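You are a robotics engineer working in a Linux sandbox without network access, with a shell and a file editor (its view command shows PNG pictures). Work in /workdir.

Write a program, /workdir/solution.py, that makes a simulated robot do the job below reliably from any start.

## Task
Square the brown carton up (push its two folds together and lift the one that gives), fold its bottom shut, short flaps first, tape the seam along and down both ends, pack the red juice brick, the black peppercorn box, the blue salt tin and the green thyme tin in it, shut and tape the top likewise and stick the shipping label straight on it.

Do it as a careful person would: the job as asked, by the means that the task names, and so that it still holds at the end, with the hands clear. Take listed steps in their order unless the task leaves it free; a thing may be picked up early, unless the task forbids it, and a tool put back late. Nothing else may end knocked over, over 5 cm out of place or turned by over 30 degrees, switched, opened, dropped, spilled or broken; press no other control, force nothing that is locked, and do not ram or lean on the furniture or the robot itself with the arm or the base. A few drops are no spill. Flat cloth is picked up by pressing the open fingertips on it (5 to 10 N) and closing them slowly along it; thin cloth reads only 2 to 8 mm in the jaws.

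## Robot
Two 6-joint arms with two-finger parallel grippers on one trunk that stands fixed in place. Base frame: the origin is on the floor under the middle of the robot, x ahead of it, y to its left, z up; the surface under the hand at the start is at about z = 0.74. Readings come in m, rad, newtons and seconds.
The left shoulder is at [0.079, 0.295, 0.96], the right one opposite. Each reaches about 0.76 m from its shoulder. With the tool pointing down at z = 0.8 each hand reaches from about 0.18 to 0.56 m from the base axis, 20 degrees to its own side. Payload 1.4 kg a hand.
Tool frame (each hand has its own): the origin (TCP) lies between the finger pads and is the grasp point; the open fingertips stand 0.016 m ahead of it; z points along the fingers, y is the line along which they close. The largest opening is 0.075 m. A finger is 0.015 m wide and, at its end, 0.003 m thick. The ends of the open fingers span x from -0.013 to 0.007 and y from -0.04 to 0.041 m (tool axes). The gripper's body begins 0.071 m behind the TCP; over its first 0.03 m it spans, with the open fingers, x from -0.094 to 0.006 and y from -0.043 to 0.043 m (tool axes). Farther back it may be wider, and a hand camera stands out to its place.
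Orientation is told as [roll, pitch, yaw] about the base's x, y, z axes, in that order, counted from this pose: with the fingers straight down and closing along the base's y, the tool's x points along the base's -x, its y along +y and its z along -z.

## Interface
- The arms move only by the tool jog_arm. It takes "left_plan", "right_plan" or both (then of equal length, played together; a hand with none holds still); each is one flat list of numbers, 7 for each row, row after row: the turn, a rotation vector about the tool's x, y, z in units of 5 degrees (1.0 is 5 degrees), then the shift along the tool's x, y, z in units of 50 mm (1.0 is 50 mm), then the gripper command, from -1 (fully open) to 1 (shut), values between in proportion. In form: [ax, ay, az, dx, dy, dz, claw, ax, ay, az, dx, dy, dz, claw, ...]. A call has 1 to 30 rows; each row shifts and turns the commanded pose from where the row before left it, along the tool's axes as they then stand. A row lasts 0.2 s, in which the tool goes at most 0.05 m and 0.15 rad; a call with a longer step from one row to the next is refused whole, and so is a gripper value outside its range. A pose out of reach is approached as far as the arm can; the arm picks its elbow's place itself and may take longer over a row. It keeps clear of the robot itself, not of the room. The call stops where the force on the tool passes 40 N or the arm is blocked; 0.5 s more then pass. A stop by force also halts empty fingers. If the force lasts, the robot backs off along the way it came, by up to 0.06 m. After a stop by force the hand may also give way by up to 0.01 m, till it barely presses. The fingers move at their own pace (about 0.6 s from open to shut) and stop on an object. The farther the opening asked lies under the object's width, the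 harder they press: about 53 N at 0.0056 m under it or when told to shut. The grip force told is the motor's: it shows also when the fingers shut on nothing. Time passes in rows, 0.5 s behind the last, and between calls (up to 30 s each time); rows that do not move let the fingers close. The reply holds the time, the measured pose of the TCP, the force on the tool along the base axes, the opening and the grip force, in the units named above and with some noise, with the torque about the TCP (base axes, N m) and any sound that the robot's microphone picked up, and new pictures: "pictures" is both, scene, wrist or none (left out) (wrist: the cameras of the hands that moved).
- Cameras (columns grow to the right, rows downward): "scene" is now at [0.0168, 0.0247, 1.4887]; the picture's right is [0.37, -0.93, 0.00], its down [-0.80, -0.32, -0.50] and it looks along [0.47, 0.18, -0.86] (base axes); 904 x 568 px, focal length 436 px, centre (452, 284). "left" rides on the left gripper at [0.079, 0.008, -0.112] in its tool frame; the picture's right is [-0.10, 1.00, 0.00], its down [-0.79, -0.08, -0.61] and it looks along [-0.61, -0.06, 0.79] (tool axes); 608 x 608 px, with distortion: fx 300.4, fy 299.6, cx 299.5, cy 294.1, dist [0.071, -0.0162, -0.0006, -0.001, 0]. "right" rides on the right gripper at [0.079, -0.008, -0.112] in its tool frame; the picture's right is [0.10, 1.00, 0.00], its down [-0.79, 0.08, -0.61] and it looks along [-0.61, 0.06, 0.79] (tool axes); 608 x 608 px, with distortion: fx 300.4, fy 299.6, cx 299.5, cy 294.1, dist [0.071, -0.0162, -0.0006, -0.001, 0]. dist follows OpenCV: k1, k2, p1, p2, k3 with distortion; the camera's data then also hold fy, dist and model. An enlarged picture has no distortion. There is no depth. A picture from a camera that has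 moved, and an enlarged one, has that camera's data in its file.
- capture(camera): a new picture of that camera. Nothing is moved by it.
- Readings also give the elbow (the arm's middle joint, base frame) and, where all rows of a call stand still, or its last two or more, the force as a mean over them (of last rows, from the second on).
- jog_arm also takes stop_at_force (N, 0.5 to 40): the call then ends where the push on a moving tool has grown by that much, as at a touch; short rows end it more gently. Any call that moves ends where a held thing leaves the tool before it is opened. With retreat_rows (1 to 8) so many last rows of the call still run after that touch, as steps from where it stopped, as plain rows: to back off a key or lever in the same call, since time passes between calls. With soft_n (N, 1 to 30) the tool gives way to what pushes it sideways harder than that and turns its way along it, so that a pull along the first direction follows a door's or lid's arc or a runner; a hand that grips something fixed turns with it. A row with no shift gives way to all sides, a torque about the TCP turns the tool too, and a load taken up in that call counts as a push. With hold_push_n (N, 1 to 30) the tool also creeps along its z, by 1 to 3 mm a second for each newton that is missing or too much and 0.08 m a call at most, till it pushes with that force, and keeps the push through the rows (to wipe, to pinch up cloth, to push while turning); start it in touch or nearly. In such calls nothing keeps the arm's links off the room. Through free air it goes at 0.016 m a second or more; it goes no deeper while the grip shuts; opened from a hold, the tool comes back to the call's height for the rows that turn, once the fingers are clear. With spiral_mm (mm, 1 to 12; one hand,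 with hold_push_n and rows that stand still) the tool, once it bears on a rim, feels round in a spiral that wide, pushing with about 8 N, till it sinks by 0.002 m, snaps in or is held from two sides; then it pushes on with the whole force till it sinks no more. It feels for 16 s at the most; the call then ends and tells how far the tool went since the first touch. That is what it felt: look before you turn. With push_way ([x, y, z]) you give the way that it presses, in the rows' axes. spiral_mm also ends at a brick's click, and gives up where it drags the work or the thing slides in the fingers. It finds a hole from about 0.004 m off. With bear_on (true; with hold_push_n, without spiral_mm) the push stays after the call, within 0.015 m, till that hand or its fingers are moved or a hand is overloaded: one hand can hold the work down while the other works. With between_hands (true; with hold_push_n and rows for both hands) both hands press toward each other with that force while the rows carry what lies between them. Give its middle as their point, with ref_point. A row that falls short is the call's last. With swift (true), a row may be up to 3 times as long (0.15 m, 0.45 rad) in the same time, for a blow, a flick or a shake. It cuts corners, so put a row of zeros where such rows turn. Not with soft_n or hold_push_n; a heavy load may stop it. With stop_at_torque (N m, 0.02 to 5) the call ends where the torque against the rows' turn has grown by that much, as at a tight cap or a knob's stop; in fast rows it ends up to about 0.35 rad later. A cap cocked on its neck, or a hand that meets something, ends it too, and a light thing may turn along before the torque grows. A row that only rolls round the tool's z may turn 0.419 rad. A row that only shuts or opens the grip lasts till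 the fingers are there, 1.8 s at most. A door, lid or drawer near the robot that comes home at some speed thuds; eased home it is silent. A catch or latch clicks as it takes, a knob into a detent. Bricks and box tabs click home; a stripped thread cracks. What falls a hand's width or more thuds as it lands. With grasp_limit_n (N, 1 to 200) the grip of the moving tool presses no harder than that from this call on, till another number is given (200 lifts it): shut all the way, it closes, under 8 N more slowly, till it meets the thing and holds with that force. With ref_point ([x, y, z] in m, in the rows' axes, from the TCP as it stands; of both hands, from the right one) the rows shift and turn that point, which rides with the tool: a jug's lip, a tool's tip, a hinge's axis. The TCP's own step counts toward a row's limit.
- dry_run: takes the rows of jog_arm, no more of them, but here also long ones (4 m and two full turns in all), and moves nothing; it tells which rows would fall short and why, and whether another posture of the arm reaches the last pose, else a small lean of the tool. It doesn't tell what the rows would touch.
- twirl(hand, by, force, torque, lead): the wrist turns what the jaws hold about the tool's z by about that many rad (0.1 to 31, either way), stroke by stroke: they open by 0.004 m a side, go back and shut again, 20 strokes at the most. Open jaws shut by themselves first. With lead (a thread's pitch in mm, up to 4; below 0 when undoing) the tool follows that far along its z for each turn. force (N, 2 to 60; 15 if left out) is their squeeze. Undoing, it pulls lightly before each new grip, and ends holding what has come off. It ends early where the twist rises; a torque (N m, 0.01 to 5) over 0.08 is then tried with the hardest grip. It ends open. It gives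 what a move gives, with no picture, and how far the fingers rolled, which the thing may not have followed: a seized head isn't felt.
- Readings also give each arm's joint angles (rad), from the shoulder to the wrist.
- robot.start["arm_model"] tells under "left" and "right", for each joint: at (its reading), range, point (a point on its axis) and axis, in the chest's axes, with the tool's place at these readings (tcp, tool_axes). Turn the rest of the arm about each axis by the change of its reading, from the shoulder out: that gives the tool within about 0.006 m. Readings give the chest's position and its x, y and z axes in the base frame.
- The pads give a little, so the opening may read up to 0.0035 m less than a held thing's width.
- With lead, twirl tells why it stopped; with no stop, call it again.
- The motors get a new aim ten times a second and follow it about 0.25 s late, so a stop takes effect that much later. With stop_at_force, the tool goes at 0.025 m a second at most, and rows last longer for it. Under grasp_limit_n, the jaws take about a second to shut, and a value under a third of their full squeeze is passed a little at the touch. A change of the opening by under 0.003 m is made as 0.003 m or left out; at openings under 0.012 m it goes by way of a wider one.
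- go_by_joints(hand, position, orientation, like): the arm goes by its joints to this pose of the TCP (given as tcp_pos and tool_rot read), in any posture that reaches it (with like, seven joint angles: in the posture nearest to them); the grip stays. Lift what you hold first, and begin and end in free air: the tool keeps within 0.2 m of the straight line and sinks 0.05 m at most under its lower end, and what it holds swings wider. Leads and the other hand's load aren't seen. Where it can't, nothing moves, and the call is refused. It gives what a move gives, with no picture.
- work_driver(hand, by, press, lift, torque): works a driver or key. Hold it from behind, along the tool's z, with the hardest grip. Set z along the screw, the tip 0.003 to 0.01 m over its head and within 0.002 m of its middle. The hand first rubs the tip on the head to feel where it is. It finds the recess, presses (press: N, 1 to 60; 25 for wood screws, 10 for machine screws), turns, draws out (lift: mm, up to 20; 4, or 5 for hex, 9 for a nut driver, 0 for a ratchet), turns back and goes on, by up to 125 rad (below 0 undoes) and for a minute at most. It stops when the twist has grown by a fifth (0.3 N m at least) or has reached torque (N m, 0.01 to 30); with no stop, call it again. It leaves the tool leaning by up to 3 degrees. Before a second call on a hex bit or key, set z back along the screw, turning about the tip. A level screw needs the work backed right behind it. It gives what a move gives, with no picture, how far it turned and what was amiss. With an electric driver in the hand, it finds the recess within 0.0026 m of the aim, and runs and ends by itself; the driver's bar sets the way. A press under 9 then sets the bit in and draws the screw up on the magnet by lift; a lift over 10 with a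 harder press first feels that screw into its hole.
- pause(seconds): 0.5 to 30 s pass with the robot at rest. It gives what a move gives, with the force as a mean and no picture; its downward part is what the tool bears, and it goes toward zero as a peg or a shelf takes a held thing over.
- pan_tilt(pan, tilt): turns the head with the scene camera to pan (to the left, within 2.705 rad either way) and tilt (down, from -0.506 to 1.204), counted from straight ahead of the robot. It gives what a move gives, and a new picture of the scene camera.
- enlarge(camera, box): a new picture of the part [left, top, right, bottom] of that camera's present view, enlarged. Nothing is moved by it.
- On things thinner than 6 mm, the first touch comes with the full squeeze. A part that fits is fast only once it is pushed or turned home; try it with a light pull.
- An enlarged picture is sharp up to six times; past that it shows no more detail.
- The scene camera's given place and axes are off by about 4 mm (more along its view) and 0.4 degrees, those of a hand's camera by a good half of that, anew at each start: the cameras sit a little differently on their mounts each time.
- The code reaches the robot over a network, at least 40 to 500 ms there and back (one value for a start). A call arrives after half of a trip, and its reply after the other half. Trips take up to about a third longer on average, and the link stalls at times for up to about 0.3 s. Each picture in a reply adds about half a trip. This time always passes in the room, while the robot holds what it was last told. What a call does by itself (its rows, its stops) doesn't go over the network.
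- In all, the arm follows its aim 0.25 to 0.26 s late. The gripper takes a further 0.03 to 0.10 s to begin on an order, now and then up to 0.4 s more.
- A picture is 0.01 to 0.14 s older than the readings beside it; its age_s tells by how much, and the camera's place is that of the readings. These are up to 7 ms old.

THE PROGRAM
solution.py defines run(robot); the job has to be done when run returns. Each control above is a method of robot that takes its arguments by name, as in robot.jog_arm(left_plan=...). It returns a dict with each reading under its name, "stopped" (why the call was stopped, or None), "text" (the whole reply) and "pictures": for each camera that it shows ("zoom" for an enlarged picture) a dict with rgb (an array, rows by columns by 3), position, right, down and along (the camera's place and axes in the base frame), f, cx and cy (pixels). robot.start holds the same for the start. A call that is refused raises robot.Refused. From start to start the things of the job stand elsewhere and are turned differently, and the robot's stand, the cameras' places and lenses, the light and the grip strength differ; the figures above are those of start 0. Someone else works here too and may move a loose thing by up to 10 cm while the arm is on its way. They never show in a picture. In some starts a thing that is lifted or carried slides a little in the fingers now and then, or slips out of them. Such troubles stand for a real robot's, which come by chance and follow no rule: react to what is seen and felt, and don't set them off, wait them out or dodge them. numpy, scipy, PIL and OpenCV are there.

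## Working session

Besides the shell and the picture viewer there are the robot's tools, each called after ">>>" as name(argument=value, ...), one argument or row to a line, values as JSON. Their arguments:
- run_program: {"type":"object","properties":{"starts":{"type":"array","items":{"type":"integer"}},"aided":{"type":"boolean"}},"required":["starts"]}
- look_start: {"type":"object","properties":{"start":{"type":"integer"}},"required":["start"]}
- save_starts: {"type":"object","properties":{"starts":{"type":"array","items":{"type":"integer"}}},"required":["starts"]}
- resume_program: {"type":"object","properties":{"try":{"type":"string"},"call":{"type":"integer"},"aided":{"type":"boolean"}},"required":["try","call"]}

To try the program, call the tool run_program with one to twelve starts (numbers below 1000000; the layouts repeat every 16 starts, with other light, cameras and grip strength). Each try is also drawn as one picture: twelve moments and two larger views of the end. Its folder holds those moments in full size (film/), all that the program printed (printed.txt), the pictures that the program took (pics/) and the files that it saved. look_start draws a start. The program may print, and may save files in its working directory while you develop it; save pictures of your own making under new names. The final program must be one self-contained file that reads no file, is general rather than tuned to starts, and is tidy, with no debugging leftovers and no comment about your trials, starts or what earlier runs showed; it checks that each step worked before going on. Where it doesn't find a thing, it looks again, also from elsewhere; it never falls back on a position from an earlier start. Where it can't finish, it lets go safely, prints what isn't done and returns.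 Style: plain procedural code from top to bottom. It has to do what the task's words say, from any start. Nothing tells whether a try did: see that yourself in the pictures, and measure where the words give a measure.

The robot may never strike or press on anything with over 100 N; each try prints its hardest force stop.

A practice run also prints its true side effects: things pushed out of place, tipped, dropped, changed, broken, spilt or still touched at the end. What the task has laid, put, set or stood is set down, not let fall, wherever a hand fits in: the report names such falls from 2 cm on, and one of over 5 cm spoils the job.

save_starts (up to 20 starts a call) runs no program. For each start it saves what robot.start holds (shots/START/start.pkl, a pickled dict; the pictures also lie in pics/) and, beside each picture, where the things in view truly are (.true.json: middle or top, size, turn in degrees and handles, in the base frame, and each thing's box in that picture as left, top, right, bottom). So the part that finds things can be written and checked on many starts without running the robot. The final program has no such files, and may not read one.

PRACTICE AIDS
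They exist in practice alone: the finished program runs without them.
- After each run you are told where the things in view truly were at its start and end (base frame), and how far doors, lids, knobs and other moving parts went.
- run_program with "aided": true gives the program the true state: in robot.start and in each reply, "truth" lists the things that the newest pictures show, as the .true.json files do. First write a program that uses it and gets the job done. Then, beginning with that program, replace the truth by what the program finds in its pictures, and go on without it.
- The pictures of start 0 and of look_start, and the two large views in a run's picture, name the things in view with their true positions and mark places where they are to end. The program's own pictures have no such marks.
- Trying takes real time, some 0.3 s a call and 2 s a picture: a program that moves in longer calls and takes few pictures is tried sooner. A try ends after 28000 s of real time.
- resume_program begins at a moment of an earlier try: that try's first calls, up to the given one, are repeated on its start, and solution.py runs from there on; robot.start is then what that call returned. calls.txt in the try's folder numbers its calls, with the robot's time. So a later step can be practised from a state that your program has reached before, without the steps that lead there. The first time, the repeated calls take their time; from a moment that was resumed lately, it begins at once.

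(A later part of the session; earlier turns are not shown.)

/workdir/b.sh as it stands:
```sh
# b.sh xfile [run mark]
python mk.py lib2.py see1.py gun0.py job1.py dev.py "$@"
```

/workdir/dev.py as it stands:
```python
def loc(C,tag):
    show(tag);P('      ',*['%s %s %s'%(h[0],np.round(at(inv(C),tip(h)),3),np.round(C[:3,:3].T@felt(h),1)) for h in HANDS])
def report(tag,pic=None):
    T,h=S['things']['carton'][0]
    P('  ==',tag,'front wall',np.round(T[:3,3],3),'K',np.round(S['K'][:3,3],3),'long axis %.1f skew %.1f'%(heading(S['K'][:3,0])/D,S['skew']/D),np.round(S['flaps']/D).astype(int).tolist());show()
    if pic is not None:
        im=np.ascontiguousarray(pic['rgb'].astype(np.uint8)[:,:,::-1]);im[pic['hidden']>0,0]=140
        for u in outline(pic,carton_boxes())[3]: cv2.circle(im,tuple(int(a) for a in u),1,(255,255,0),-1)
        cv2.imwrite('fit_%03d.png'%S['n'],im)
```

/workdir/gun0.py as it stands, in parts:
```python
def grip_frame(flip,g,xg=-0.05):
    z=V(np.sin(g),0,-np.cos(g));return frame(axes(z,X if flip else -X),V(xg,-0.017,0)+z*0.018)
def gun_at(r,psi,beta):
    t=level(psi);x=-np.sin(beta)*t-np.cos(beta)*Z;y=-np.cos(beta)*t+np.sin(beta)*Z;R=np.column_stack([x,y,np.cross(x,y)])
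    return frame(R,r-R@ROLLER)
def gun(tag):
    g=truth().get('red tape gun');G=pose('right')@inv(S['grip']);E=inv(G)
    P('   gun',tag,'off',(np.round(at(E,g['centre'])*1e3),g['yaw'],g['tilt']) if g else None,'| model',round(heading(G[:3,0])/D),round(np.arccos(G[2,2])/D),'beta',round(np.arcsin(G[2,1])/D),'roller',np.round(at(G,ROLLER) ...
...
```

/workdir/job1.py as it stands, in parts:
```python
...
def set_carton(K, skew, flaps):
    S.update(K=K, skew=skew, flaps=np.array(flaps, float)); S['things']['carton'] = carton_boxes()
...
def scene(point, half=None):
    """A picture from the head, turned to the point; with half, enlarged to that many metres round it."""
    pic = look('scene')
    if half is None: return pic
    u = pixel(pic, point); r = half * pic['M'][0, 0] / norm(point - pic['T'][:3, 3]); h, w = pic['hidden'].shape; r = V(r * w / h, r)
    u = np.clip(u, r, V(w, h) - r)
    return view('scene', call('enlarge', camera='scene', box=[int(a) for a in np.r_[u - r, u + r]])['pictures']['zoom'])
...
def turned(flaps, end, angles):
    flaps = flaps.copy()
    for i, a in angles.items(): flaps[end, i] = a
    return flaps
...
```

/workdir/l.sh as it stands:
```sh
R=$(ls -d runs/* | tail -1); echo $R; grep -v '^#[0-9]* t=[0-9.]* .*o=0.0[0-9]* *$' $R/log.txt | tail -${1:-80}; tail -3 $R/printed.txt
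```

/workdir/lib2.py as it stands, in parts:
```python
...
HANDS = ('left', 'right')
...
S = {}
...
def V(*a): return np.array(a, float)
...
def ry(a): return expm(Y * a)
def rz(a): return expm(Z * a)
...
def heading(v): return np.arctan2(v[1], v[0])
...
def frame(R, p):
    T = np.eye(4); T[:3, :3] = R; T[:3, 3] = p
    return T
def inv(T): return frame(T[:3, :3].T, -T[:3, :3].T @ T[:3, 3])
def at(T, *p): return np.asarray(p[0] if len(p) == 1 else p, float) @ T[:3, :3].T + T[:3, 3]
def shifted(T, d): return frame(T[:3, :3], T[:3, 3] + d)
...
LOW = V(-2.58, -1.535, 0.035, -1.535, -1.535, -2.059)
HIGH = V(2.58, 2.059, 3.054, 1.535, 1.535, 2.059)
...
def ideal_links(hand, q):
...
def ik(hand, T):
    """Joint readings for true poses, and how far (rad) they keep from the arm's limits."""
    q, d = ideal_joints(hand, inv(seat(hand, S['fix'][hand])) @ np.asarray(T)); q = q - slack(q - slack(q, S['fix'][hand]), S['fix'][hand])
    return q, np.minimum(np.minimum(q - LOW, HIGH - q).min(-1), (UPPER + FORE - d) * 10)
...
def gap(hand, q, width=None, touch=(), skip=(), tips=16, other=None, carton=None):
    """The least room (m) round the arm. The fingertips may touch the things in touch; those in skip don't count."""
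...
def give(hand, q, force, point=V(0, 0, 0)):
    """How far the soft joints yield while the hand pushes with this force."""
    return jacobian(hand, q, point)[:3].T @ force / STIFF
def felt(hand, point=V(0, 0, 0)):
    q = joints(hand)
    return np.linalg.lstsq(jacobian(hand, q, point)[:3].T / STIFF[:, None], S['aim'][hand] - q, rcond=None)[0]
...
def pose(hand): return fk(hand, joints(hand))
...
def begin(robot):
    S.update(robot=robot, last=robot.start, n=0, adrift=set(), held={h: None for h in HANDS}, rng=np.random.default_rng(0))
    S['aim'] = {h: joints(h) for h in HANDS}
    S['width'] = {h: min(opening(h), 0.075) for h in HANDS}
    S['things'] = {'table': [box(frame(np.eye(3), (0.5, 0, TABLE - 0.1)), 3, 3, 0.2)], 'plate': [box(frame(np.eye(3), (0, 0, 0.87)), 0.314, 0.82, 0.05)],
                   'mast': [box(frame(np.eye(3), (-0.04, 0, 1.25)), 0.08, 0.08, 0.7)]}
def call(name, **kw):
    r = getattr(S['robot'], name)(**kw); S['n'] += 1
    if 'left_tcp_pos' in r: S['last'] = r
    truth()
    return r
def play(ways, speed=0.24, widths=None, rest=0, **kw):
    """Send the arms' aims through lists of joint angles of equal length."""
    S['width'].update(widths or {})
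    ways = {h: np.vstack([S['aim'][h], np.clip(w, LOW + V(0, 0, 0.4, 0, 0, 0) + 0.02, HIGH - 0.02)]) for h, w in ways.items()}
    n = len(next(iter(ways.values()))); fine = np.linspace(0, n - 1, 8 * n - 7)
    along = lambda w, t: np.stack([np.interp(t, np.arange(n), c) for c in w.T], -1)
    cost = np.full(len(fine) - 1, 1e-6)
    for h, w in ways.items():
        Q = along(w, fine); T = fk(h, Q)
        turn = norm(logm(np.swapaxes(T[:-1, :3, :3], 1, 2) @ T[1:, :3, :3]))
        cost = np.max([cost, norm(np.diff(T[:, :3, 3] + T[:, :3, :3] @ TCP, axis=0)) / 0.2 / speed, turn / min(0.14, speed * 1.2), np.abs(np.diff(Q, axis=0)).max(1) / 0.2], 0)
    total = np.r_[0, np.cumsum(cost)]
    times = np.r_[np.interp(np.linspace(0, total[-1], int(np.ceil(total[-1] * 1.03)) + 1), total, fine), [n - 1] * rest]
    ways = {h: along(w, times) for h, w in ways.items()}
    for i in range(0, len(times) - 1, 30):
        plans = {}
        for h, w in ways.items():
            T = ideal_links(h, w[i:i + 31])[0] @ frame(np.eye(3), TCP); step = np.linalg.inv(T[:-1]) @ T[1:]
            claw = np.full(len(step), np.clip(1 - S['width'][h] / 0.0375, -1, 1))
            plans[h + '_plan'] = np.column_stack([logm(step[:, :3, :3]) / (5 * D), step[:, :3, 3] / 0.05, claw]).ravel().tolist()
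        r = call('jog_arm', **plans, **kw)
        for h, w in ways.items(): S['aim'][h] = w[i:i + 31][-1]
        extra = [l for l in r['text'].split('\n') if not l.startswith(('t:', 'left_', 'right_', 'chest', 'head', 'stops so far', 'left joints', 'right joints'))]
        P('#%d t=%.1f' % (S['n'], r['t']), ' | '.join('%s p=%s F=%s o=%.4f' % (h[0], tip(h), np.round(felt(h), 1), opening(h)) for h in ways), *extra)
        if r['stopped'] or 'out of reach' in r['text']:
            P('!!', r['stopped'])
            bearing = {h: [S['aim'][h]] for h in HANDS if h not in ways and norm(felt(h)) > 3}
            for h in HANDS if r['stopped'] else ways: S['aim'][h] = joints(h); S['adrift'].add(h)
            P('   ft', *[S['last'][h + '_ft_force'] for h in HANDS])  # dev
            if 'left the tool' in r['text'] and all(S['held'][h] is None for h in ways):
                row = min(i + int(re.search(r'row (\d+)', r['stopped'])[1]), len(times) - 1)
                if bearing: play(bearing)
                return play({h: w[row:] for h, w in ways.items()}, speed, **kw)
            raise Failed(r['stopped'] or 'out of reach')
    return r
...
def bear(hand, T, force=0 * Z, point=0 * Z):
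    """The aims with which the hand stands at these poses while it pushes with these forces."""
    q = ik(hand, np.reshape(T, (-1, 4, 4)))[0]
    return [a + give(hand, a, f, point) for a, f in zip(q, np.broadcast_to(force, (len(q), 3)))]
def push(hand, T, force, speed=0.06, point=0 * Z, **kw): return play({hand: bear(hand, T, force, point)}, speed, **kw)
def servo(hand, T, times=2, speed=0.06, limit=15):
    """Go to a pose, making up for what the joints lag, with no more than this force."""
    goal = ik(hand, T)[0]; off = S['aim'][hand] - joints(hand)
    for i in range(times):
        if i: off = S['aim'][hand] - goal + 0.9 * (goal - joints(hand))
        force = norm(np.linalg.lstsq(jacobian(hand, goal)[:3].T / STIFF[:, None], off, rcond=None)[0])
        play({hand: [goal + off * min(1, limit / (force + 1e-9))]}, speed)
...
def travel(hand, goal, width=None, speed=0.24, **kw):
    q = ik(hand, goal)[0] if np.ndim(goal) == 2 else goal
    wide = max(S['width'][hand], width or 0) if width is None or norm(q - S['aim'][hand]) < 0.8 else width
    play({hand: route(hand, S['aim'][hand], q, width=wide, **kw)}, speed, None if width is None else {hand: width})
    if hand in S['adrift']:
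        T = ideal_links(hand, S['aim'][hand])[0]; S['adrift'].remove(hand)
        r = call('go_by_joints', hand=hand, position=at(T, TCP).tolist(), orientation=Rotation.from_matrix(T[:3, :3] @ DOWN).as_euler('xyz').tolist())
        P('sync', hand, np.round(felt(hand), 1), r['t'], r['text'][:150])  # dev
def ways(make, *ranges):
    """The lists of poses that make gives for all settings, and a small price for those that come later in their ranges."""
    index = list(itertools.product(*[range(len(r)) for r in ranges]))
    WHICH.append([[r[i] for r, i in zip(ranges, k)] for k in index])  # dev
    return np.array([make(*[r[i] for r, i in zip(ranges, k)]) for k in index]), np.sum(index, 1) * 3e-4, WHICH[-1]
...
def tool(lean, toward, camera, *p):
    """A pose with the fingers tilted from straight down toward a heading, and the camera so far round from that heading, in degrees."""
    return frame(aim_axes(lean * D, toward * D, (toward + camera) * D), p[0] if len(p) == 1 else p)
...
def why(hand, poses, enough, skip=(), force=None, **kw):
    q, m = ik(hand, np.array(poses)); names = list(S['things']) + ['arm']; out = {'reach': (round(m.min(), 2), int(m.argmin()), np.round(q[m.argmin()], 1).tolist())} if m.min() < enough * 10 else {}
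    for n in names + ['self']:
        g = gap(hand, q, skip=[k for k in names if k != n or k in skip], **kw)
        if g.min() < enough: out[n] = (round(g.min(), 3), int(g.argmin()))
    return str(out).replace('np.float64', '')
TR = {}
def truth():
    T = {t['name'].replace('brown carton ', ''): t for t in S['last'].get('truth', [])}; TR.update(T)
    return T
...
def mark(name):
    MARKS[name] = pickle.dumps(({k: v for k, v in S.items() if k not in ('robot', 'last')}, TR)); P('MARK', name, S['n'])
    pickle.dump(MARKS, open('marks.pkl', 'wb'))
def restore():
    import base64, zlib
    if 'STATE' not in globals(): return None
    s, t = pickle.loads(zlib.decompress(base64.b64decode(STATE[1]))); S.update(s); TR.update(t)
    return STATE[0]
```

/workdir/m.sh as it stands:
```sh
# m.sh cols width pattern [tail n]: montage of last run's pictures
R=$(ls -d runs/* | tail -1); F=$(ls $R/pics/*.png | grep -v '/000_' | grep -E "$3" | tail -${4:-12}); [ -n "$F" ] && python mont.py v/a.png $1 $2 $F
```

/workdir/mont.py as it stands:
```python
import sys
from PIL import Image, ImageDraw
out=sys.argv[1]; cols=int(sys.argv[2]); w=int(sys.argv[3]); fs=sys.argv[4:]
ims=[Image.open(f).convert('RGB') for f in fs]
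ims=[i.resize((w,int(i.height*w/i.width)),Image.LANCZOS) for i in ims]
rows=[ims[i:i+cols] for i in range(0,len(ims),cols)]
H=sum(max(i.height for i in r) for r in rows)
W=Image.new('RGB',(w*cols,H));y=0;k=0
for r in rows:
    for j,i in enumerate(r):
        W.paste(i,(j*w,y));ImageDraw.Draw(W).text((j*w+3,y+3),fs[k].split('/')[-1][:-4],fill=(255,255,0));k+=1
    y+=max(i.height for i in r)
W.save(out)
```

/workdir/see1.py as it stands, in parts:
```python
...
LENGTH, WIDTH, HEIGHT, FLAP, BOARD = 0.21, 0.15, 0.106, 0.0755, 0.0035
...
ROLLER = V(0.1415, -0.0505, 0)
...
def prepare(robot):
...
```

View /workdir/v/a.png

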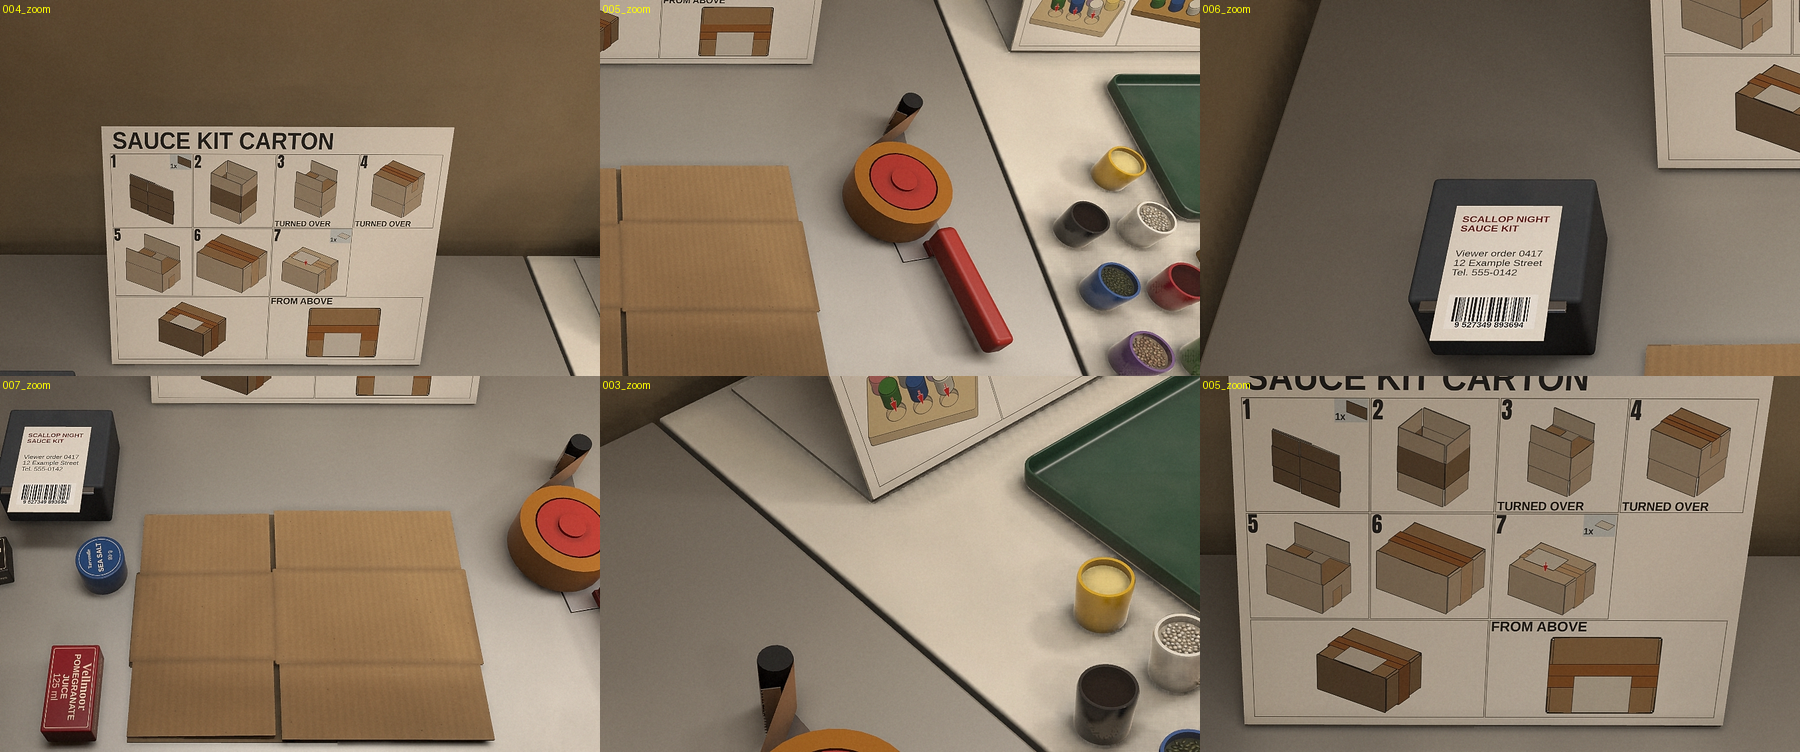

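```bash
cd /workdir && cat > off.py <<'E'
# offline helper: from off import *; load('056','gun')
import glob,sys
for f in ('lib2.py','see1.py','gun0.py','job1.py','dev.py'): exec(open(f).read(),globals())
def P(*a): print(*a)
def load(run,name):
    s,t=pickle.loads(pickle.load(open(glob.glob('runs/'+run+'*')[0]+'/marks.pkl','rb'))[name]);S.update(s);TR.update(t)
def joints(h): return S['aim'][h]
E
cat > t8.py <<'E'
from off import *
load('056','gun')
K=S['K'];print(K,S['skew']/D,S['flaps']/D,S['things'].keys())
for name,top,cx,psi in (('up',0.9255,0.42,163),('down',0.85,0.42,163),('up',0.9255,0.45,150)):
  H=frame(rz(psi*D),V(cx,-0.009,top));print(name,psi)
  for g in (15,):
    grip=grip_frame(1,g*D)
    for s,z in ((-0.14,-0.055),(-0.12,0.012),(0,0.012),(0.12,0.012),(0.14,-0.06)):
        B=np.arange(-50,91,10);T=np.array([gun_at(at(H,s,0,z),psi*D,b*D)@grip for b in B]);q,m=ik('right',T)
        G=gap('right',q,skip=['carton','arm'])
        print(s,z,' '.join('%d:%s'%(b,'%.2f/%.2f'%(mm,gg) if mm>0 else '-') for b,mm,gg in zip(B,m,G)))
E
python t8.py
```

```text
[[-0.9574  0.2888  0.      0.42  ]
 [ 0.2888  0.9574  0.     -0.0094]
 [ 0.      0.     -1.      0.8685]
 [ 0.      0.      0.      1.    ]] 87.58202598017442 [[ 41.87    85.4469  52.2497  79.4139]
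 [  0.6759  -0.7274   2.0627 -32.4582]] dict_keys(['table', 'plate', 'mast', 'red juice brick', 'black peppercorn box', 'blue salt tin', 'green thyme tin', 'green chives pot', 'purple shallot pot', 'blue thyme pot', 'label feeder', 'walls', 'leaflet', 'carton', 'label'])
up 163
-0.14 -0.055 -50:- -40:- -30:- -20:- -10:0.19/0.11 0:0.47/0.12 10:0.56/0.12 20:0.65/0.12 30:0.75/0.12 40:0.86/0.12 50:0.69/0.12 60:0.53/0.12 70:0.34/0.08 80:- 90:-
-0.12 0.012 -50:- -40:- -30:- -20:- -10:0.02/0.11 0:0.35/0.14 10:0.58/0.15 20:0.67/0.15 30:0.78/0.16 40:0.90/0.16 50:0.83/0.15 60:0.64/0.15 70:0.48/0.14 80:0.36/0.09 90:0.02/0.04
0 0.012 -50:0.21/0.11 -40:0.27/0.12 -30:0.34/0.13 -20:0.42/0.14 -10:0.52/0.15 0:0.63/0.15 10:0.75/0.16 20:0.90/0.15 30:0.97/0.15 40:0.81/0.15 50:0.66/0.15 60:0.51/0.13 70:0.38/0.10 80:0.27/0.07 90:-
0.12 0.012 -50:0.31/0.14 -40:0.38/0.14 -30:0.47/0.14 -20:0.58/0.14 -10:0.71/0.14 0:0.87/0.14 10:1.04/0.14 20:0.95/0.14 30:0.86/0.12 40:0.76/0.08 50:0.66/0.04 60:0.56/0.01 70:0.47/-0.02 80:0.41/-0.04 90:0.09/-0.05
0.14 -0.06 -50:0.33/0.09 -40:0.41/0.11 -30:0.51/0.11 -20:0.62/0.11 -10:0.76/0.11 0:0.80/0.11 10:0.73/0.11 20:0.66/0.11 30:0.59/0.09 40:0.52/0.06 50:0.46/0.02 60:0.41/-0.01 70:0.38/-0.04 80:0.07/-0.06 90:-
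down 163
-0.14 -0.055 -50:- -40:- -30:- -20:0.09/0.04 -10:0.39/0.04 0:0.47/0.04 10:0.56/0.04 20:0.65/0.04 30:0.76/0.04 40:0.72/0.04 50:0.52/0.04 60:0.24/0.04 70:- 80:- 90:-
-0.12 0.012 -50:- -40:- -30:- -20:0.06/0.10 -10:0.39/0.11 0:0.49/0.11 10:0.58/0.11 20:0.68/0.11 30:0.79/0.11 40:0.80/0.11 50:0.62/0.11 60:0.47/0.11 70:0.27/0.07 80:- 90:-
0 0.012 -50:0.21/0.08 -40:0.27/0.11 -30:0.34/0.11 -20:0.43/0.11 -10:0.52/0.11 0:0.63/0.11 10:0.76/0.11 20:0.85/0.11 30:0.70/0.11 40:0.56/0.11 50:0.43/0.11 60:0.31/0.08 70:0.23/0.04 80:- 90:-
0.12 0.012 -50:0.31/0.08 -40:0.39/0.11 -30:0.48/0.11 -20:0.59/0.11 -10:0.72/0.11 0:0.83/0.11 10:0.75/0.11 20:0.66/0.11 30:0.58/0.10 40:0.50/0.08 50:0.43/0.04 60:0.37/0.01 70:0.34/-0.02 80:0.01/-0.04 90:-
0.14 -0.06 -50:0.34/0.01 -40:0.41/0.03 -30:0.51/0.04 -20:0.63/0.04 -10:0.67/0.04 0:0.58/0.04 10:0.50/0.04 20:0.42/0.04 30:0.36/0.03 40:0.32/0.01 50:0.30/-0.01 60:0.21/-0.03 70:- 80:- 90:-
up 150
-0.14 -0.055 -50:- -40:- -30:- -20:0.20/0.09 -10:0.49/0.11 0:0.64/0.12 10:0.75/0.12 20:0.86/0.12 30:0.99/0.12 40:0.90/0.12 50:0.75/0.12 60:0.63/0.12 70:0.38/0.09 80:0.09/0.05 90:-
-0.12 0.012 -50:- -40:- -30:- -20:0.05/0.11 -10:0.29/0.13 0:0.56/0.14 10:0.78/0.15 20:0.90/0.15 30:1.03/0.16 40:1.07/0.16 50:0.90/0.16 60:0.75/0.16 70:0.62/0.14 80:0.42/0.10 90:0.12/0.05
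0 0.012 -50:0.36/0.12 -40:0.43/0.13 -30:0.51/0.14 -20:0.61/0.15 -10:0.73/0.15 0:0.86/0.15 10:1.01/0.16 20:1.17/0.15 30:1.06/0.15 40:0.94/0.15 50:0.82/0.15 60:0.72/0.12 70:0.62/0.10 80:0.46/0.08 90:0.16/0.03
0.12 0.012 -50:0.51/0.15 -40:0.59/0.15 -30:0.70/0.15 -20:0.83/0.16 -10:0.98/0.16 0:1.15/0.15 10:1.14/0.15 20:1.09/0.15 30:1.04/0.12 40:0.98/0.09 50:0.92/0.06 60:0.86/0.04 70:0.80/0.02 80:0.56/0.00 90:0.29/-0.00
0.14 -0.06 -50:0.54/0.09 -40:0.63/0.11 -30:0.74/0.11 -20:0.88/0.11 -10:0.92/0.11 0:0.89/0.11 10:0.86/0.11 20:0.83/0.11 30:0.81/0.10 40:0.78/0.07 50:0.76/0.04 60:0.74/0.02 70:0.53/0.00 80:0.30/-0.01 90:0.08/-0.04
```

```bash
cd /workdir && python - <<'E'
s=open('lib2.py').read()
s=s.replace('''def felt(hand, point=V(0, 0, 0)):
    q = joints(hand)''','''def droop(hand, Q):
    """How far the joints yield under what the hand holds."""
    return np.array([give(hand, q, *S['load'][hand]) if S['load'][hand] else 0 * q for q in Q])
def felt(hand, point=V(0, 0, 0)):
    q = joints(hand)''')
s=s.replace("held={h: None for h in HANDS}, rng","held={h: None for h in HANDS}, load={h: None for h in HANDS}, rng")
s=s.replace("    S['aim'] = {h: joints(h) for h in HANDS}\n","    S['aim'], S['sent'] = [{h: joints(h) for h in HANDS} for _ in range(2)]\n")
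s=s.replace('''    ways = {h: along(w, times) for h, w in ways.items()}
''','''    ways = {h: along(w, times) for h, w in ways.items()}
''')
old=s[s.index("    ways = {h: np.vstack([S['aim'][h], np.clip"):s.index("    n = len(next(iter")]
new='''    ways = {h: np.vstack([S['sent'][h], np.clip(w + droop(h, w), LOW + V(0, 0, 0.4, 0, 0, 0) + 0.02, HIGH - 0.02)]) for h, w in ways.items()}
'''
s=s.replace(old,new)
s=s.replace("        for h, w in ways.items(): S['aim'][h] = w[i:i + 31][-1]\n","        for h, w in ways.items(): note(h, w[i:i + 31][-1])\n")
s=s.replace("            for h in HANDS if r['stopped'] else ways: S['aim'][h] = joints(h); S['adrift'].add(h)","            for h in HANDS if r['stopped'] else ways: note(h, joints(h)); S['adrift'].add(h)")
s=s.replace("def play(ways","def note(hand, sent): S['sent'][hand] = sent; S['aim'][hand] = sent - droop(hand, [sent - droop(hand, [sent])[0]])[0]\ndef play(ways")
s=s.replace("        T = ideal_links(hand, S['aim'][hand])[0]; S['adrift']","        T = ideal_links(hand, S['sent'][hand])[0]; S['adrift']")
s=s.replace("S.update(s); TR.update(t)","S.update(s); TR.update(t); S['sent'] = s.get('sent', dict(s['aim']))")
open('lib2.py','w').write(s)
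s=open('off.py').read().replace("S.update(s);","S.update(load={h:None for h in HANDS});S.update(s);")
open('off.py','w').write(s)
E
cat > tape1.py <<'E'
# ---- taping
def seam(K):
    """The frame on the middle of the upper seam: x along it toward the robot, z up."""
    return frame(rz(heading(-np.sign(K[0, 0]) * K[:3, 0])), K[:3, 3] + (HEIGHT / 2 + BOARD) * Z)
def gun_pose(x, z, tilt):
    """The gun's frame in the seam's frame, with its roller at this place and its handle tilted forward."""
    R = ry(tilt * D) @ np.column_stack([-Z, -X, Y])
    return frame(R, V(x, 0, z) - R @ ROLLER)
def tape_path(tail=0.05):
    """Stations of the roller: its place, the gun's tilt and the way that it presses."""
    e, r = LENGTH / 2 + BOARD, 0.012; out = lambda a: V(np.sin(a * D), 0, np.cos(a * D))
    rows = [(V(-e, 0, z), -90, 3) for z in np.linspace(-tail, -0.004, 4)] + [(V(-e, 0, 0), a, 3) for a in (-60, -30)]
    rows += [(V(x, 0, 0), 0, np.interp(x, (0, e), (3, 45))) for x in np.linspace(-e + 0.002, e - 0.002, 10)]
    rows += [(V(e, 0, 0), a, 50) for a in (30, 60)] + [(V(e, 0, z), 90, 52) for z in np.linspace(-0.004, -tail, 4)]
    return [(gun_pose(*(p + r * out(a))[::2], tilt), -out(a)) for p, a, tilt in rows]
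def both_flaps(angle, x, lean, width):
    """The pose, in the seam's frame, in which the open fingertips bear on both long flaps at this angle."""
    r = (WIDTH / 2 - width / 2) / np.sin(angle)
    return tool(lean, 180, 180, x, 0, r * np.cos(angle))
E
cat > x10.py <<'E'
def tshow(tag):
    T=truth();P('   TT',tag,[ (n,{k:v for k,v in t.items() if k not in('name','box')}) for n,t in T.items() if 'tape' in n and 'gun' not in n])
def run(robot):
    st=prepare(robot);K=S['K'];H=seam(K);A=H[:3,:3];grip=S['grip'];roller=at(inv(grip),ROLLER)
    if st=='gun':
        f=S['flaps'].copy();f[1]=0;f[0,[1,3]]=88*D;set_carton(K,S['skew'],f)
        S['load']['right']=(3.8*Z,at(inv(grip),0.02,-0.005,0))
        x=0.07
        T=H@both_flaps(42*D,x,22,0.075)
        P(why('left',[shifted(T,0.035*Z),T],0.02,width=0.075))
        travel('left',shifted(T,0.035*Z),0.075);servo('left',shifted(T,0.022*Z));loc(H,'above');call('capture',camera='left')
        for a,w,F in ((45,0.075,2),(55,0.064,6),(70,0.05,10),(90,0.044,14),(90,0.044,17)):
            T=H@both_flaps(a*D,x,22,w);push('left',T,-F*Z,widths={'left':w});loc(H,a)
        set_carton(K,S['skew'],turned(f,0,{0:90*D,2:90*D}));scene(K[:3,3],0.2);S['hold']=T;mark('held');st='held'
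    path=tape_path();drag=0*Z
    if st=='held':
        G,n=path[0];near=H@shifted(G,-0.03*n)@grip
        P(why('right',[near]+[H@G@grip for G,n in path[:10]],0.03,skip=['carton']))
        travel('right',near,speed=0.15);servo('right',H@shifted(G,-0.015*n)@grip);gun('near');scene(K[:3,3],0.25)
        for k,(G,n) in enumerate(path[:10]):
            F=A@(5*n+drag)
            play({'right':bear('right',H@G@grip,F,roller),'left':bear('left',S['hold'],-F*V(1,1,0)-17*Z)},0.05)
            f=A.T@felt('right',roller);P('  roller',k,np.round(at(inv(H)@pose('right'),roller),3),np.round(at(G,ROLLER),3),np.round(f,1));loc(H,k);tshow(k)
            if k in (0,3,6,9): scene(K[:3,3],0.25);call('capture',camera='right')
        mark('half')
E
sed -i 's/job1.py dev.py/job1.py tape1.py dev.py/' b.sh; sed -i "s/'job1.py',/'job1.py','tape1.py',/" off.py; sh b.sh x10.py 056 gun && python mock.py 6 && grep -v '^#' log.txt | cut -c1-250 | head -60
```

```text
runs/056_start6 call 236
{'carton': ((-0.002), 1)}
   T above ([0.505, 0.1, 0.742], -90.0, 0) 
       l [0.07  0.    0.064] [0. 0. 0.] r [-0.121  0.285 -0.093] [0. 0. 0.]
   T 45 ([0.505, 0.1, 0.742], -90.0, 0) 
       l [ 0.074 -0.002  0.031] [0. 0. 0.] r [-0.121  0.285 -0.093] [0. 0. 0.]
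   T 55 ([0.505, 0.1, 0.742], -90.0, 0) 
       l [ 0.083 -0.005  0.011] [0. 0. 0.] r [-0.121  0.285 -0.093] [0. 0. 0.]
   T 70 ([0.505, 0.1, 0.742], -90.0, 0) 
       l [ 0.092 -0.01  -0.013] [0. 0. 0.] r [-0.121  0.285 -0.093] [0. 0. 0.]
   T 90 ([0.505, 0.1, 0.742], -90.0, 0) 
       l [ 0.104 -0.015 -0.043] [0. 0. 0.] r [-0.121  0.285 -0.093] [0. 0. 0.]
   T 90 ([0.505, 0.1, 0.742], -90.0, 0) 
       l [ 0.112 -0.018 -0.051] [0. 0. 0.] r [-0.121  0.285 -0.093] [0. 0. 0.]
MARK held 247
{}
   gun near off (array([251.,  14., 221.]), 10.0, 0) | model -16 90 beta 3 roller [ 0.55  -0.049  0.875] F [0. 0. 0.] o 0.0
  roller 0 [-0.027  0.01  -0.055] [-0.12  0.   -0.05] [0. 0. 0.]
   T 0 ([0.505, 0.1, 0.742], -90.0, 0) 
       l [ 0.076 -0.013 -0.045] [0. 0. 0.] r [-0.098 -0.019  0.12 ] [0. 0. 0.]
   TT 0 []
  roller 1 [-0.027  0.009 -0.039] [-0.12   0.    -0.035] [0. 0. 0.]
   T 1 ([0.505, 0.1, 0.742], -90.0, 0) 
       l [ 0.076 -0.013 -0.045] [0. 0. 0.] r [-0.098 -0.019  0.136] [0. 0. 0.]
   TT 1 []
  roller 2 [-0.028  0.009 -0.023] [-0.12   0.    -0.019] [0. 0. 0.]
   T 2 ([0.505, 0.1, 0.742], -90.0, 0) 
       l [ 0.076 -0.013 -0.045] [0. 0. 0.] r [-0.098 -0.019  0.152] [0. 0. 0.]
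   TT 2 []
  roller 3 [-0.028  0.009 -0.007] [-0.12   0.    -0.004] [0. 0. 0.]
   T 3 ([0.505, 0.1, 0.742], -90.0, 0) 
       l [ 0.076 -0.013 -0.045] [0. 0. 0.] r [-0.099 -0.02   0.168] [0. 0. 0.]
   TT 3 []
  roller 4 [-0.032  0.015 -0.011] [-0.119  0.     0.006] [0. 0. 0.]
   T 4 ([0.505, 0.1, 0.742], -90.0, 0) 
       l [ 0.081 -0.014 -0.046] [0. 0. 0.] r [-0.103 -0.018  0.163] [0. 0. 0.]
   TT 4 []
  roller 5 [-0.056  0.017 -0.018] [-0.114  0.     0.01 ] [0. 0. 0.]
   T 5 ([0.505, 0.1, 0.742], -90.0, 0) 
       l [ 0.094 -0.016 -0.049] [0. 0. 0.] r [-0.116 -0.015  0.16 ] [0. 0. 0.]
   TT 5 []
  roller 6 [-0.092  0.017 -0.02 ] [-0.106  0.     0.012] [0. 0. 0.]
   T 6 ([0.505, 0.1, 0.742], -90.0, 0) 
       l [ 0.112 -0.018 -0.051] [0. 0. 0.] r [-0.131 -0.013  0.164] [0. 0. 0.]
   TT 6 []
  roller 7 [-0.067  0.018 -0.019] [-0.083  0.     0.012] [0. 0. 0.]
   T 7 ([0.505, 0.1, 0.742], -90.0, 0) 
       l [ 0.112 -0.018 -0.051] [0. 0. 0.] r [-0.107 -0.013  0.165] [0. 0. 0.]
   TT 7 []
  roller 8 [-0.043  0.019 -0.019] [-0.059  0.     0.012] [0. 0. 0.]
   T 8 ([0.505, 0.1, 0.742], -90.0, 0) 
       l [ 0.112 -0.018 -0.051] [0. 0. 0.] r [-0.082 -0.012  0.165] [0. 0. 0.]
   TT 8 []
  roller 9 [-0.019  0.02  -0.019] [-0.036  0.     0.012] [0. 0. 0.]
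   T 9 ([0.505, 0.1, 0.742], -90.0, 0) 
       l [ 0.112 -0.018 -0.051] [0. 0. 0.] r [-0.058 -0.012  0.165] [0. 0. 0.]
   TT 9 []
MARK half 274
```

>>> resume_program(
  try="056_start6",
  call=236,
  aided=true,
)

```text
start 6: the program ran to its end; ended at 405 s after 38 calls; force stops 0; side effects: kit carton back bottom is still touched; kit carton front bottom is still touched; kc gun is still touched; picture: runs/057_start6/film.png
truly, at the start (base frame, m): brown carton middle [0.505, 0.1, 0.742], turned -90.0 degrees; red juice brick middle [0.398, 0.269, 0.758], turned 2.0 degrees; brown carton inside top [0.458, 0.1, 0.818], turned -90.0 degrees; black peppercorn box middle [0.41, 0.37, 0.755], turned 0.0 degrees; blue salt tin middle [0.594, 0.443, 0.76], turned -133.0 degrees; green thyme tin middle [0.488, 0.39, 0.759], turned -179.0 degrees; shipping label middle [0.65, 0.3, 0.815], turned -90.0 degrees; brown carton back bottom flap middle [0.414, -0.05, 0.751], turned to 0.0 degrees (shut 90.0, open 0.0); brown carton front bottom flap middle [0.414, 0.1, 0.742], turned to 0.0 degrees (shut 90.0, open 0.0); brown carton left bottom flap middle [0.418, 0.13, 0.748], turned to 0.0 degrees (shut 90.0, open 0.0); brown carton right bottom flap middle [0.418, -0.08, 0.744], turned to -0.0 degrees (shut 90.0, open 0.0); brown carton back wall middle [0.505, -0.05, 0.751], turned to 178.0 degrees (shut 90.0, open 0.0); brown carton left wall middle [0.505, 0.13, 0.748], turned to 2.0 degrees (shut 90.0, open 0.0); brown carton back top flap middle [0.596, -0.05, 0.751], turned to 0.0 degrees (shut 90.0, open 0.0); brown carton left top flap middle [0.592, 0.13, 0.748], turned to 0.0 degrees (shut 90.0, open 0.0); brown carton front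 top flap middle [0.596, 0.1, 0.742], turned to 0.0 degrees (shut 90.0, open 0.0)
truly, at the end (base frame, m): brown carton middle [0.373, -0.068, 0.876], turned -19.0 degrees; red juice brick middle [0.398, 0.269, 0.758], turned 2.0 degrees; brown carton inside top [0.392, 0.005, 0.924], turned -19.0 degrees; black peppercorn box middle [0.41, 0.37, 0.755], turned 0.0 degrees; green thyme tin middle [0.488, 0.39, 0.759], turned -179.0 degrees; shipping label middle [0.65, 0.3, 0.815], turned -90.0 degrees; brown carton left bottom flap middle [0.33, 0.025, 0.918], turned to 90.0 degrees (shut 90.0, open 0.0); red tape gun middle [0.531, -0.062, 1.063], turned -36.0 degrees; brown carton front bottom flap middle [0.379, -0.031, 0.929], turned to 90.1 degrees (shut 90.0, open 0.0); brown carton left wall middle [0.301, 0.039, 0.865], turned to 87.4 degrees (shut 90.0, open 0.0); brown carton back bottom flap middle [0.41, 0.04, 0.932], turned to 90.3 degrees (shut 90.0, open 0.0); brown carton back wall middle [0.429, 0.075, 0.88], turned to 92.6 degrees (shut 90.0, open 0.0); brown carton right bottom flap middle [0.46, -0.017, 0.935], turned to 90.0 degrees (shut 90.0, open 0.0); brown carton left top flap middle [0.312, 0.037, 0.778], turned to 0.0 degrees (shut 90.0, open 0.0); brown carton front top flap middle [0.384, -0.071, 0.785], turned to -1.7 degrees (shut 90.0, open 0.0); brown carton right wall middle [0.501, -0.032, 0.891], turned to 87.4 degrees (shut 90.0, open 0.0)
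truly, parts that move: brown carton back bottom flap turns from 90 (shut) to 0 (open) degrees: 0 at the start, -41.5 to 90.3 on the way, 90.3 at the end; brown carton front bottom flap turns from 90 (shut) to 0 (open) degrees: 0 at the start, -1.7 to 90.3 on the way, 90.1 at the end; brown carton left bottom flap turns from 90 (shut) to 0 (open) degrees: 0 at the start, 0 to 103.2 on the way, 90 at the end; brown carton right bottom flap turns from 90 (shut) to 0 (open) degrees: -0 at the start, -0 to 98.7 on the way, 90 at the end; brown carton back wall turns from 90 (shut) to 0 (open) degrees: 178 at the start, 92.3 to 178 on the way, 92.6 at the end; brown carton left wall turns from 90 (shut) to 0 (open) degrees: 2 at the start, 2 to 87.7 on the way, 87.4 at the end; brown carton back top flap turns from 90 (shut) to 0 (open) degrees: 0 at the start, -2.1 to 4.4 on the way, 1.6 at the end; brown carton left top flap turns from 90 (shut) to 0 (open) degrees: 0 at the start, 0 to 0 on the way, 0 at the end
```

```bash
cd /workdir && sh l.sh 90 | cut -c1-260; sh m.sh 3 600 zoom 6
```

```text
runs/057_start6
{'carton': ((-0.002), 1)}
   T above ([0.393, -0.081, 0.869], -17.0, 90) bbf:53 fbf:42 lbf:88 lw:87 rbf:89
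       l [ 0.069 -0.     0.062] [-0.4 -0.  -1.3] r [-0.117  0.292 -0.113] [0.4 0.8 7.7]
   T 45 ([0.391, -0.079, 0.869], -18.0, 90) bbf:53 fbf:48 lbf:89 lw:87 rbf:89
       l [ 0.07  -0.001  0.033] [ 0.2 -0.1 -0.4] r [-0.117  0.292 -0.113] [0.4 0.7 7.7]
   T 55 ([0.391, -0.078, 0.869], -18.0, 90) bbf:62 fbf:57 lbf:89 lw:87 rbf:89
       l [ 0.071 -0.     0.025] [ 0.1 -0.1 -4.5] r [-0.117  0.292 -0.113] [0.4 0.6 7.5]
   T 70 ([0.39, -0.075, 0.869], -19.0, 90) bbf:78 fbf:75 lbf:89 lw:87 rbf:89
       l [ 0.074 -0.002  0.011] [ 0.2 -0.1 -7.8] r [-0.117  0.292 -0.113] [0.5 0.7 7.5]
   T 90 ([0.389, -0.075, 0.869], -19.0, 90) bbf:90 fbf:90 lbf:90 lw:87 rbf:90
       l [ 0.074 -0.002 -0.002] [ -0.4   0.1 -13.9] r [-0.117  0.292 -0.113] [0.5 0.6 7.5]
   T 90 ([0.389, -0.075, 0.869], -19.0, 90) bbf:90 fbf:90 lbf:90 lw:87 rbf:90
       l [ 0.075 -0.002 -0.002] [ -0.4   0.  -16.9] r [-0.117  0.292 -0.113] [0.5 0.6 7.5]
MARK held 247
{}
   gun near off (array([2., 2., 7.]), -5.0, 91) | model -9 91 beta 4 roller [ 0.553 -0.049  0.879] F [-0.2 -0.3  1.3] o 0.0218
  roller 0 [-0.11   0.001 -0.058] [-0.12  0.   -0.05] [4.1 1.2 1.2]
   T 0 ([0.389, -0.075, 0.869], -19.0, 90) bbf:90 fbf:90 lbf:90 lw:87 rbf:90 rw:87
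       l [ 0.073 -0.002 -0.002] [ -5.1   0.  -16.7] r [-0.142 -0.017  0.129] [ 6.9  4.1 -1.4]
   TT 0 []
#257 t=392.2 r p=[ 0.5605 -0.0351  1.0597] F=[-9.  -3.  -0.6] o=0.0218 | l p=[0.351  0.0139 0.9229] F=[  4.8  -1.5 -16.7] o=0.0433 heard: rip
  roller 1 [-0.109  0.005 -0.052] [-0.12   0.    -0.035] [4.4 2.5 3.1]
   T 1 ([0.389, -0.075, 0.869], -19.0, 90) bbf:90 fbf:90 lbf:90 lw:87 rbf:90 rw:87
       l [ 0.073 -0.002 -0.002] [ -5.1   0.  -16.7] r [-0.142 -0.016  0.135] [ 7.7  5.5 -0.6]
   TT 1 []
#258 t=393.4 r p=[ 0.5605 -0.0354  1.0773] F=[-8.6 -2.  -0.5] o=0.0218 | l p=[0.351  0.0139 0.9229] F=[  4.8  -1.5 -16.7] o=0.0433 heard: rip
  roller 2 [-0.109  0.006 -0.034] [-0.12   0.    -0.019] [4.4 1.3 2.4]
   T 2 ([0.389, -0.075, 0.869], -19.0, 90) bbf:90 fbf:90 lbf:90 lw:87 rbf:90 rw:87
       l [ 0.073 -0.002 -0.002] [ -5.1   0.  -16.7] r [-0.142 -0.016  0.152] [ 7.6  4.3 -0.5]
   TT 2 []
#259 t=394.5 r p=[ 0.559  -0.0356  1.0985] F=[-8.  -0.9 -1.2] o=0.0218 | l p=[0.351  0.0139 0.9229] F=[  4.8  -1.5 -16.7] o=0.0433 heard: rip
  roller 3 [-0.109  0.005 -0.013] [-0.12   0.    -0.004] [4.4 0.4 1.2]
   T 3 ([0.389, -0.075, 0.869], -19.0, 90) bbf:90 fbf:90 lbf:90 lw:87 rbf:90 rw:87
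       l [ 0.073 -0.002 -0.002] [ -5.1   0.  -16.7] r [-0.141 -0.015  0.173] [ 7.4  3.1 -1.2]
   TT 3 []
  roller 4 [-0.108  0.011 -0.011] [-0.119  0.     0.006] [ 4.2 -0.4 -0.2]
   T 4 ([0.389, -0.075, 0.869], -19.0, 90) bbf:90 fbf:90 lbf:90 lw:87 rbf:90 rw:87
       l [ 0.073 -0.002 -0.002] [ -4.5   0.  -16.7] r [-0.142 -0.013  0.175] [ 7.   2.  -1.7]
   TT 4 []
  roller 5 [-0.109  0.015 -0.015] [-0.114  0.     0.01 ] [ 2.7 -0.2 -0.7]
   T 5 ([0.389, -0.075, 0.869], -19.0, 90) bbf:90 fbf:90 lbf:90 lw:87 rbf:90 rw:87
       l [ 0.073 -0.003 -0.002] [ -2.7   0.1 -16.7] r [-0.144 -0.011  0.171] [ 4.5  0.9 -1.7]
   TT 5 []
  roller 6 [-0.111  0.018 -0.025] [-0.106  0.     0.012] [0.9 0.7 1.1]
   T 6 ([0.389, -0.075, 0.869], -19.0, 90) bbf:90 fbf:90 lbf:90 lw:87 rbf:90 rw:87
       l [ 0.075 -0.002 -0.002] [ -0.4   0.  -16.9] r [-0.145 -0.011  0.16 ] [1.8 1.4 0.4]
   TT 6 []
  roller 7 [-0.108  0.018 -0.023] [-0.083  0.     0.012] [2.1 0.8 1.6]
   T 7 ([0.388, -0.074, 0.87], -19.0, 90) bbf:90 fbf:90 lbf:90 lw:87 rbf:90 rw:87
       l [ 0.077 -0.001 -0.002] [ -0.6  -0.  -17.1] r [-0.132 -0.01   0.164] [3.9 2.5 0.5]
   TT 7 []
  roller 8 [-0.1    0.018 -0.015] [-0.059  0.     0.012] [2.9 0.4 0.8]
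   T 8 ([0.382, -0.072, 0.872], -19.0, 89) bbf:90 fbf:90 lbf:90 lw:87 rbf:90 rw:87
       l [ 0.084 -0.003 -0.003] [ -1.4  -0.  -18. ] r [-0.115 -0.009  0.173] [ 5.   2.2 -0.5]
   TT 8 []
  roller 9 [-0.088  0.015 -0.01 ] [-0.036  0.     0.012] [3.7 0.7 0.9]
   T 9 ([0.373, -0.068, 0.876], -19.0, 89) bbf:90 fbf:90 lbf:90 lw:87 rbf:90 rw:87
       l [ 0.096 -0.004 -0.004] [ -2.7  -0.1 -19.2] r [-0.096 -0.01   0.179] [ 6.   3.1 -0.8]
   TT 9 []
MARK half 274
```

View /workdir/v/a.png

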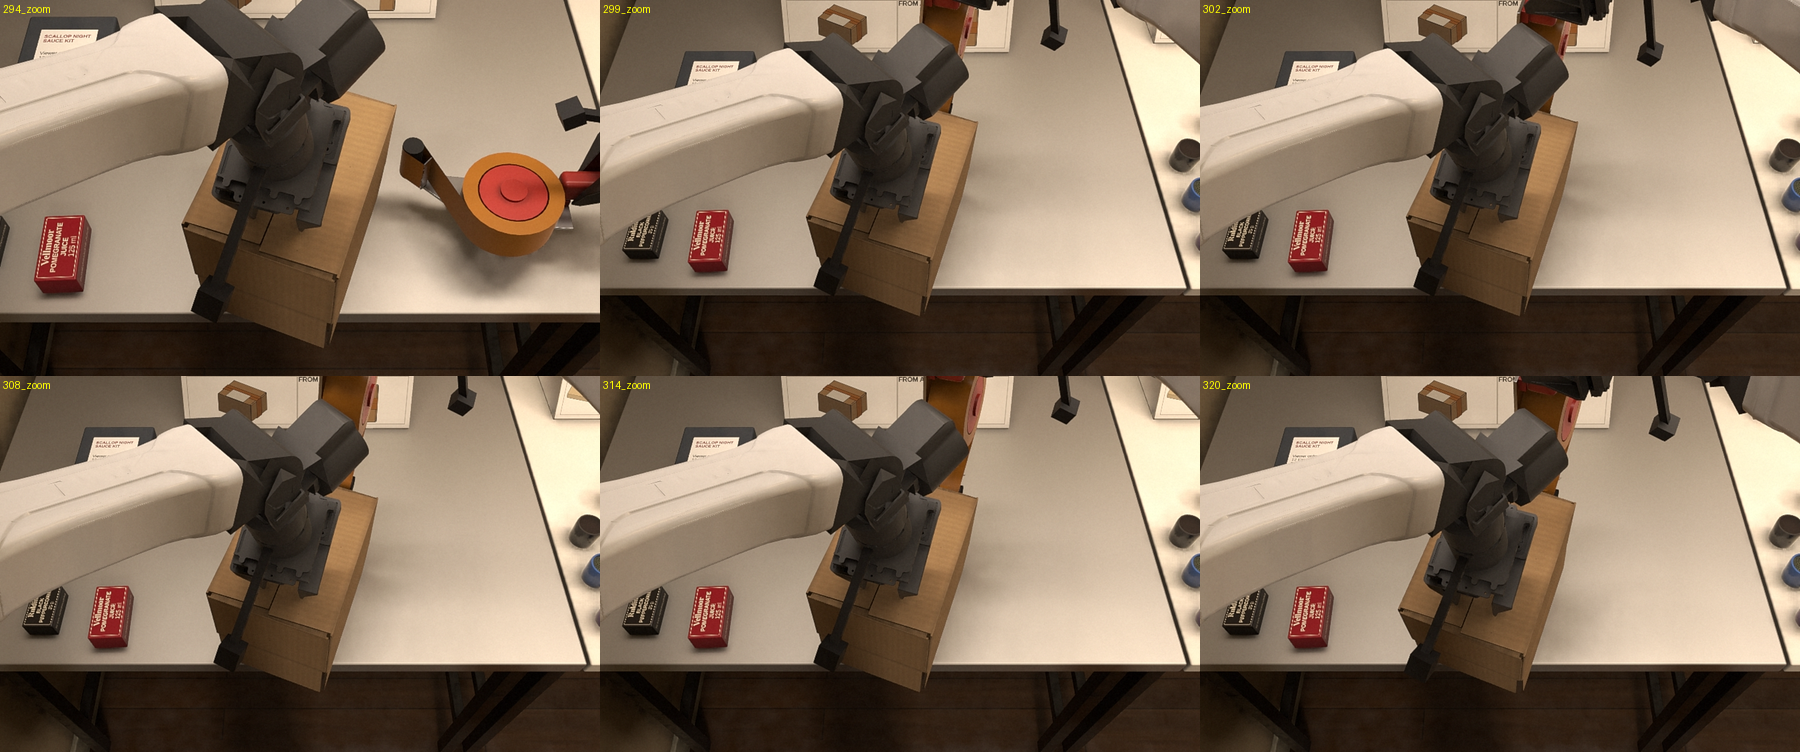

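```bash
cd /workdir && sh m.sh 4 450 right 4; grep '^#2[5-7]' runs/057_start6/log.txt | cut -c1-220
```

```text
#250 t=387.1 r p=[ 0.5777 -0.0396  1.0678] F=[-0.3 -0.2  0.8] o=0.0218
#253 t=390.1 r p=[ 0.5609 -0.0337  1.0544] F=[-7.8 -1.9 -1.4] o=0.0218 | l p=[0.3511 0.014  0.9229] F=[  4.8  -1.5 -16.7] o=0.0433
#257 t=392.2 r p=[ 0.5605 -0.0351  1.0597] F=[-9.  -3.  -0.6] o=0.0218 | l p=[0.351  0.0139 0.9229] F=[  4.8  -1.5 -16.7] o=0.0433 heard: rip
#258 t=393.4 r p=[ 0.5605 -0.0354  1.0773] F=[-8.6 -2.  -0.5] o=0.0218 | l p=[0.351  0.0139 0.9229] F=[  4.8  -1.5 -16.7] o=0.0433 heard: rip
#259 t=394.5 r p=[ 0.559  -0.0356  1.0985] F=[-8.  -0.9 -1.2] o=0.0218 | l p=[0.351  0.0139 0.9229] F=[  4.8  -1.5 -16.7] o=0.0433 heard: rip
#263 t=396.4 r p=[ 0.56   -0.0381  1.0999] F=[-7.2  0.1 -1.7] o=0.0218 | l p=[0.3508 0.014  0.9228] F=[  4.3  -1.3 -16.7] o=0.0433
#264 t=397.7 r p=[ 0.561  -0.0407  1.0959] F=[-4.5  0.4 -1.7] o=0.0218 | l p=[0.3507 0.0144 0.9228] F=[  2.5  -0.8 -16.7] o=0.0433
#265 t=399.1 r p=[ 0.5622 -0.0407  1.0848] F=[-2.2 -0.8  0.4] o=0.0218 | l p=[0.3484 0.0139 0.9226] F=[  0.4  -0.1 -16.9] o=0.0433
#269 t=401.4 r p=[ 0.5496 -0.0376  1.0886] F=[-4.5 -1.3  0.5] o=0.0218 | l p=[0.3469 0.0141 0.9225] F=[  0.6  -0.1 -17.1] o=0.0433
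#270 t=402.7 r p=[ 0.5328 -0.0342  1.0977] F=[-5.4 -0.7 -0.5] o=0.0218 | l p=[0.3407 0.0179 0.9224] F=[  1.4  -0.4 -18. ] o=0.0433
#271 t=404.0 r p=[ 0.5149 -0.0272  1.1036] F=[-6.6 -1.2 -0.8] o=0.0218 | l p=[0.3295 0.0223 0.9215] F=[  2.6  -0.6 -19.2] o=0.0437
```

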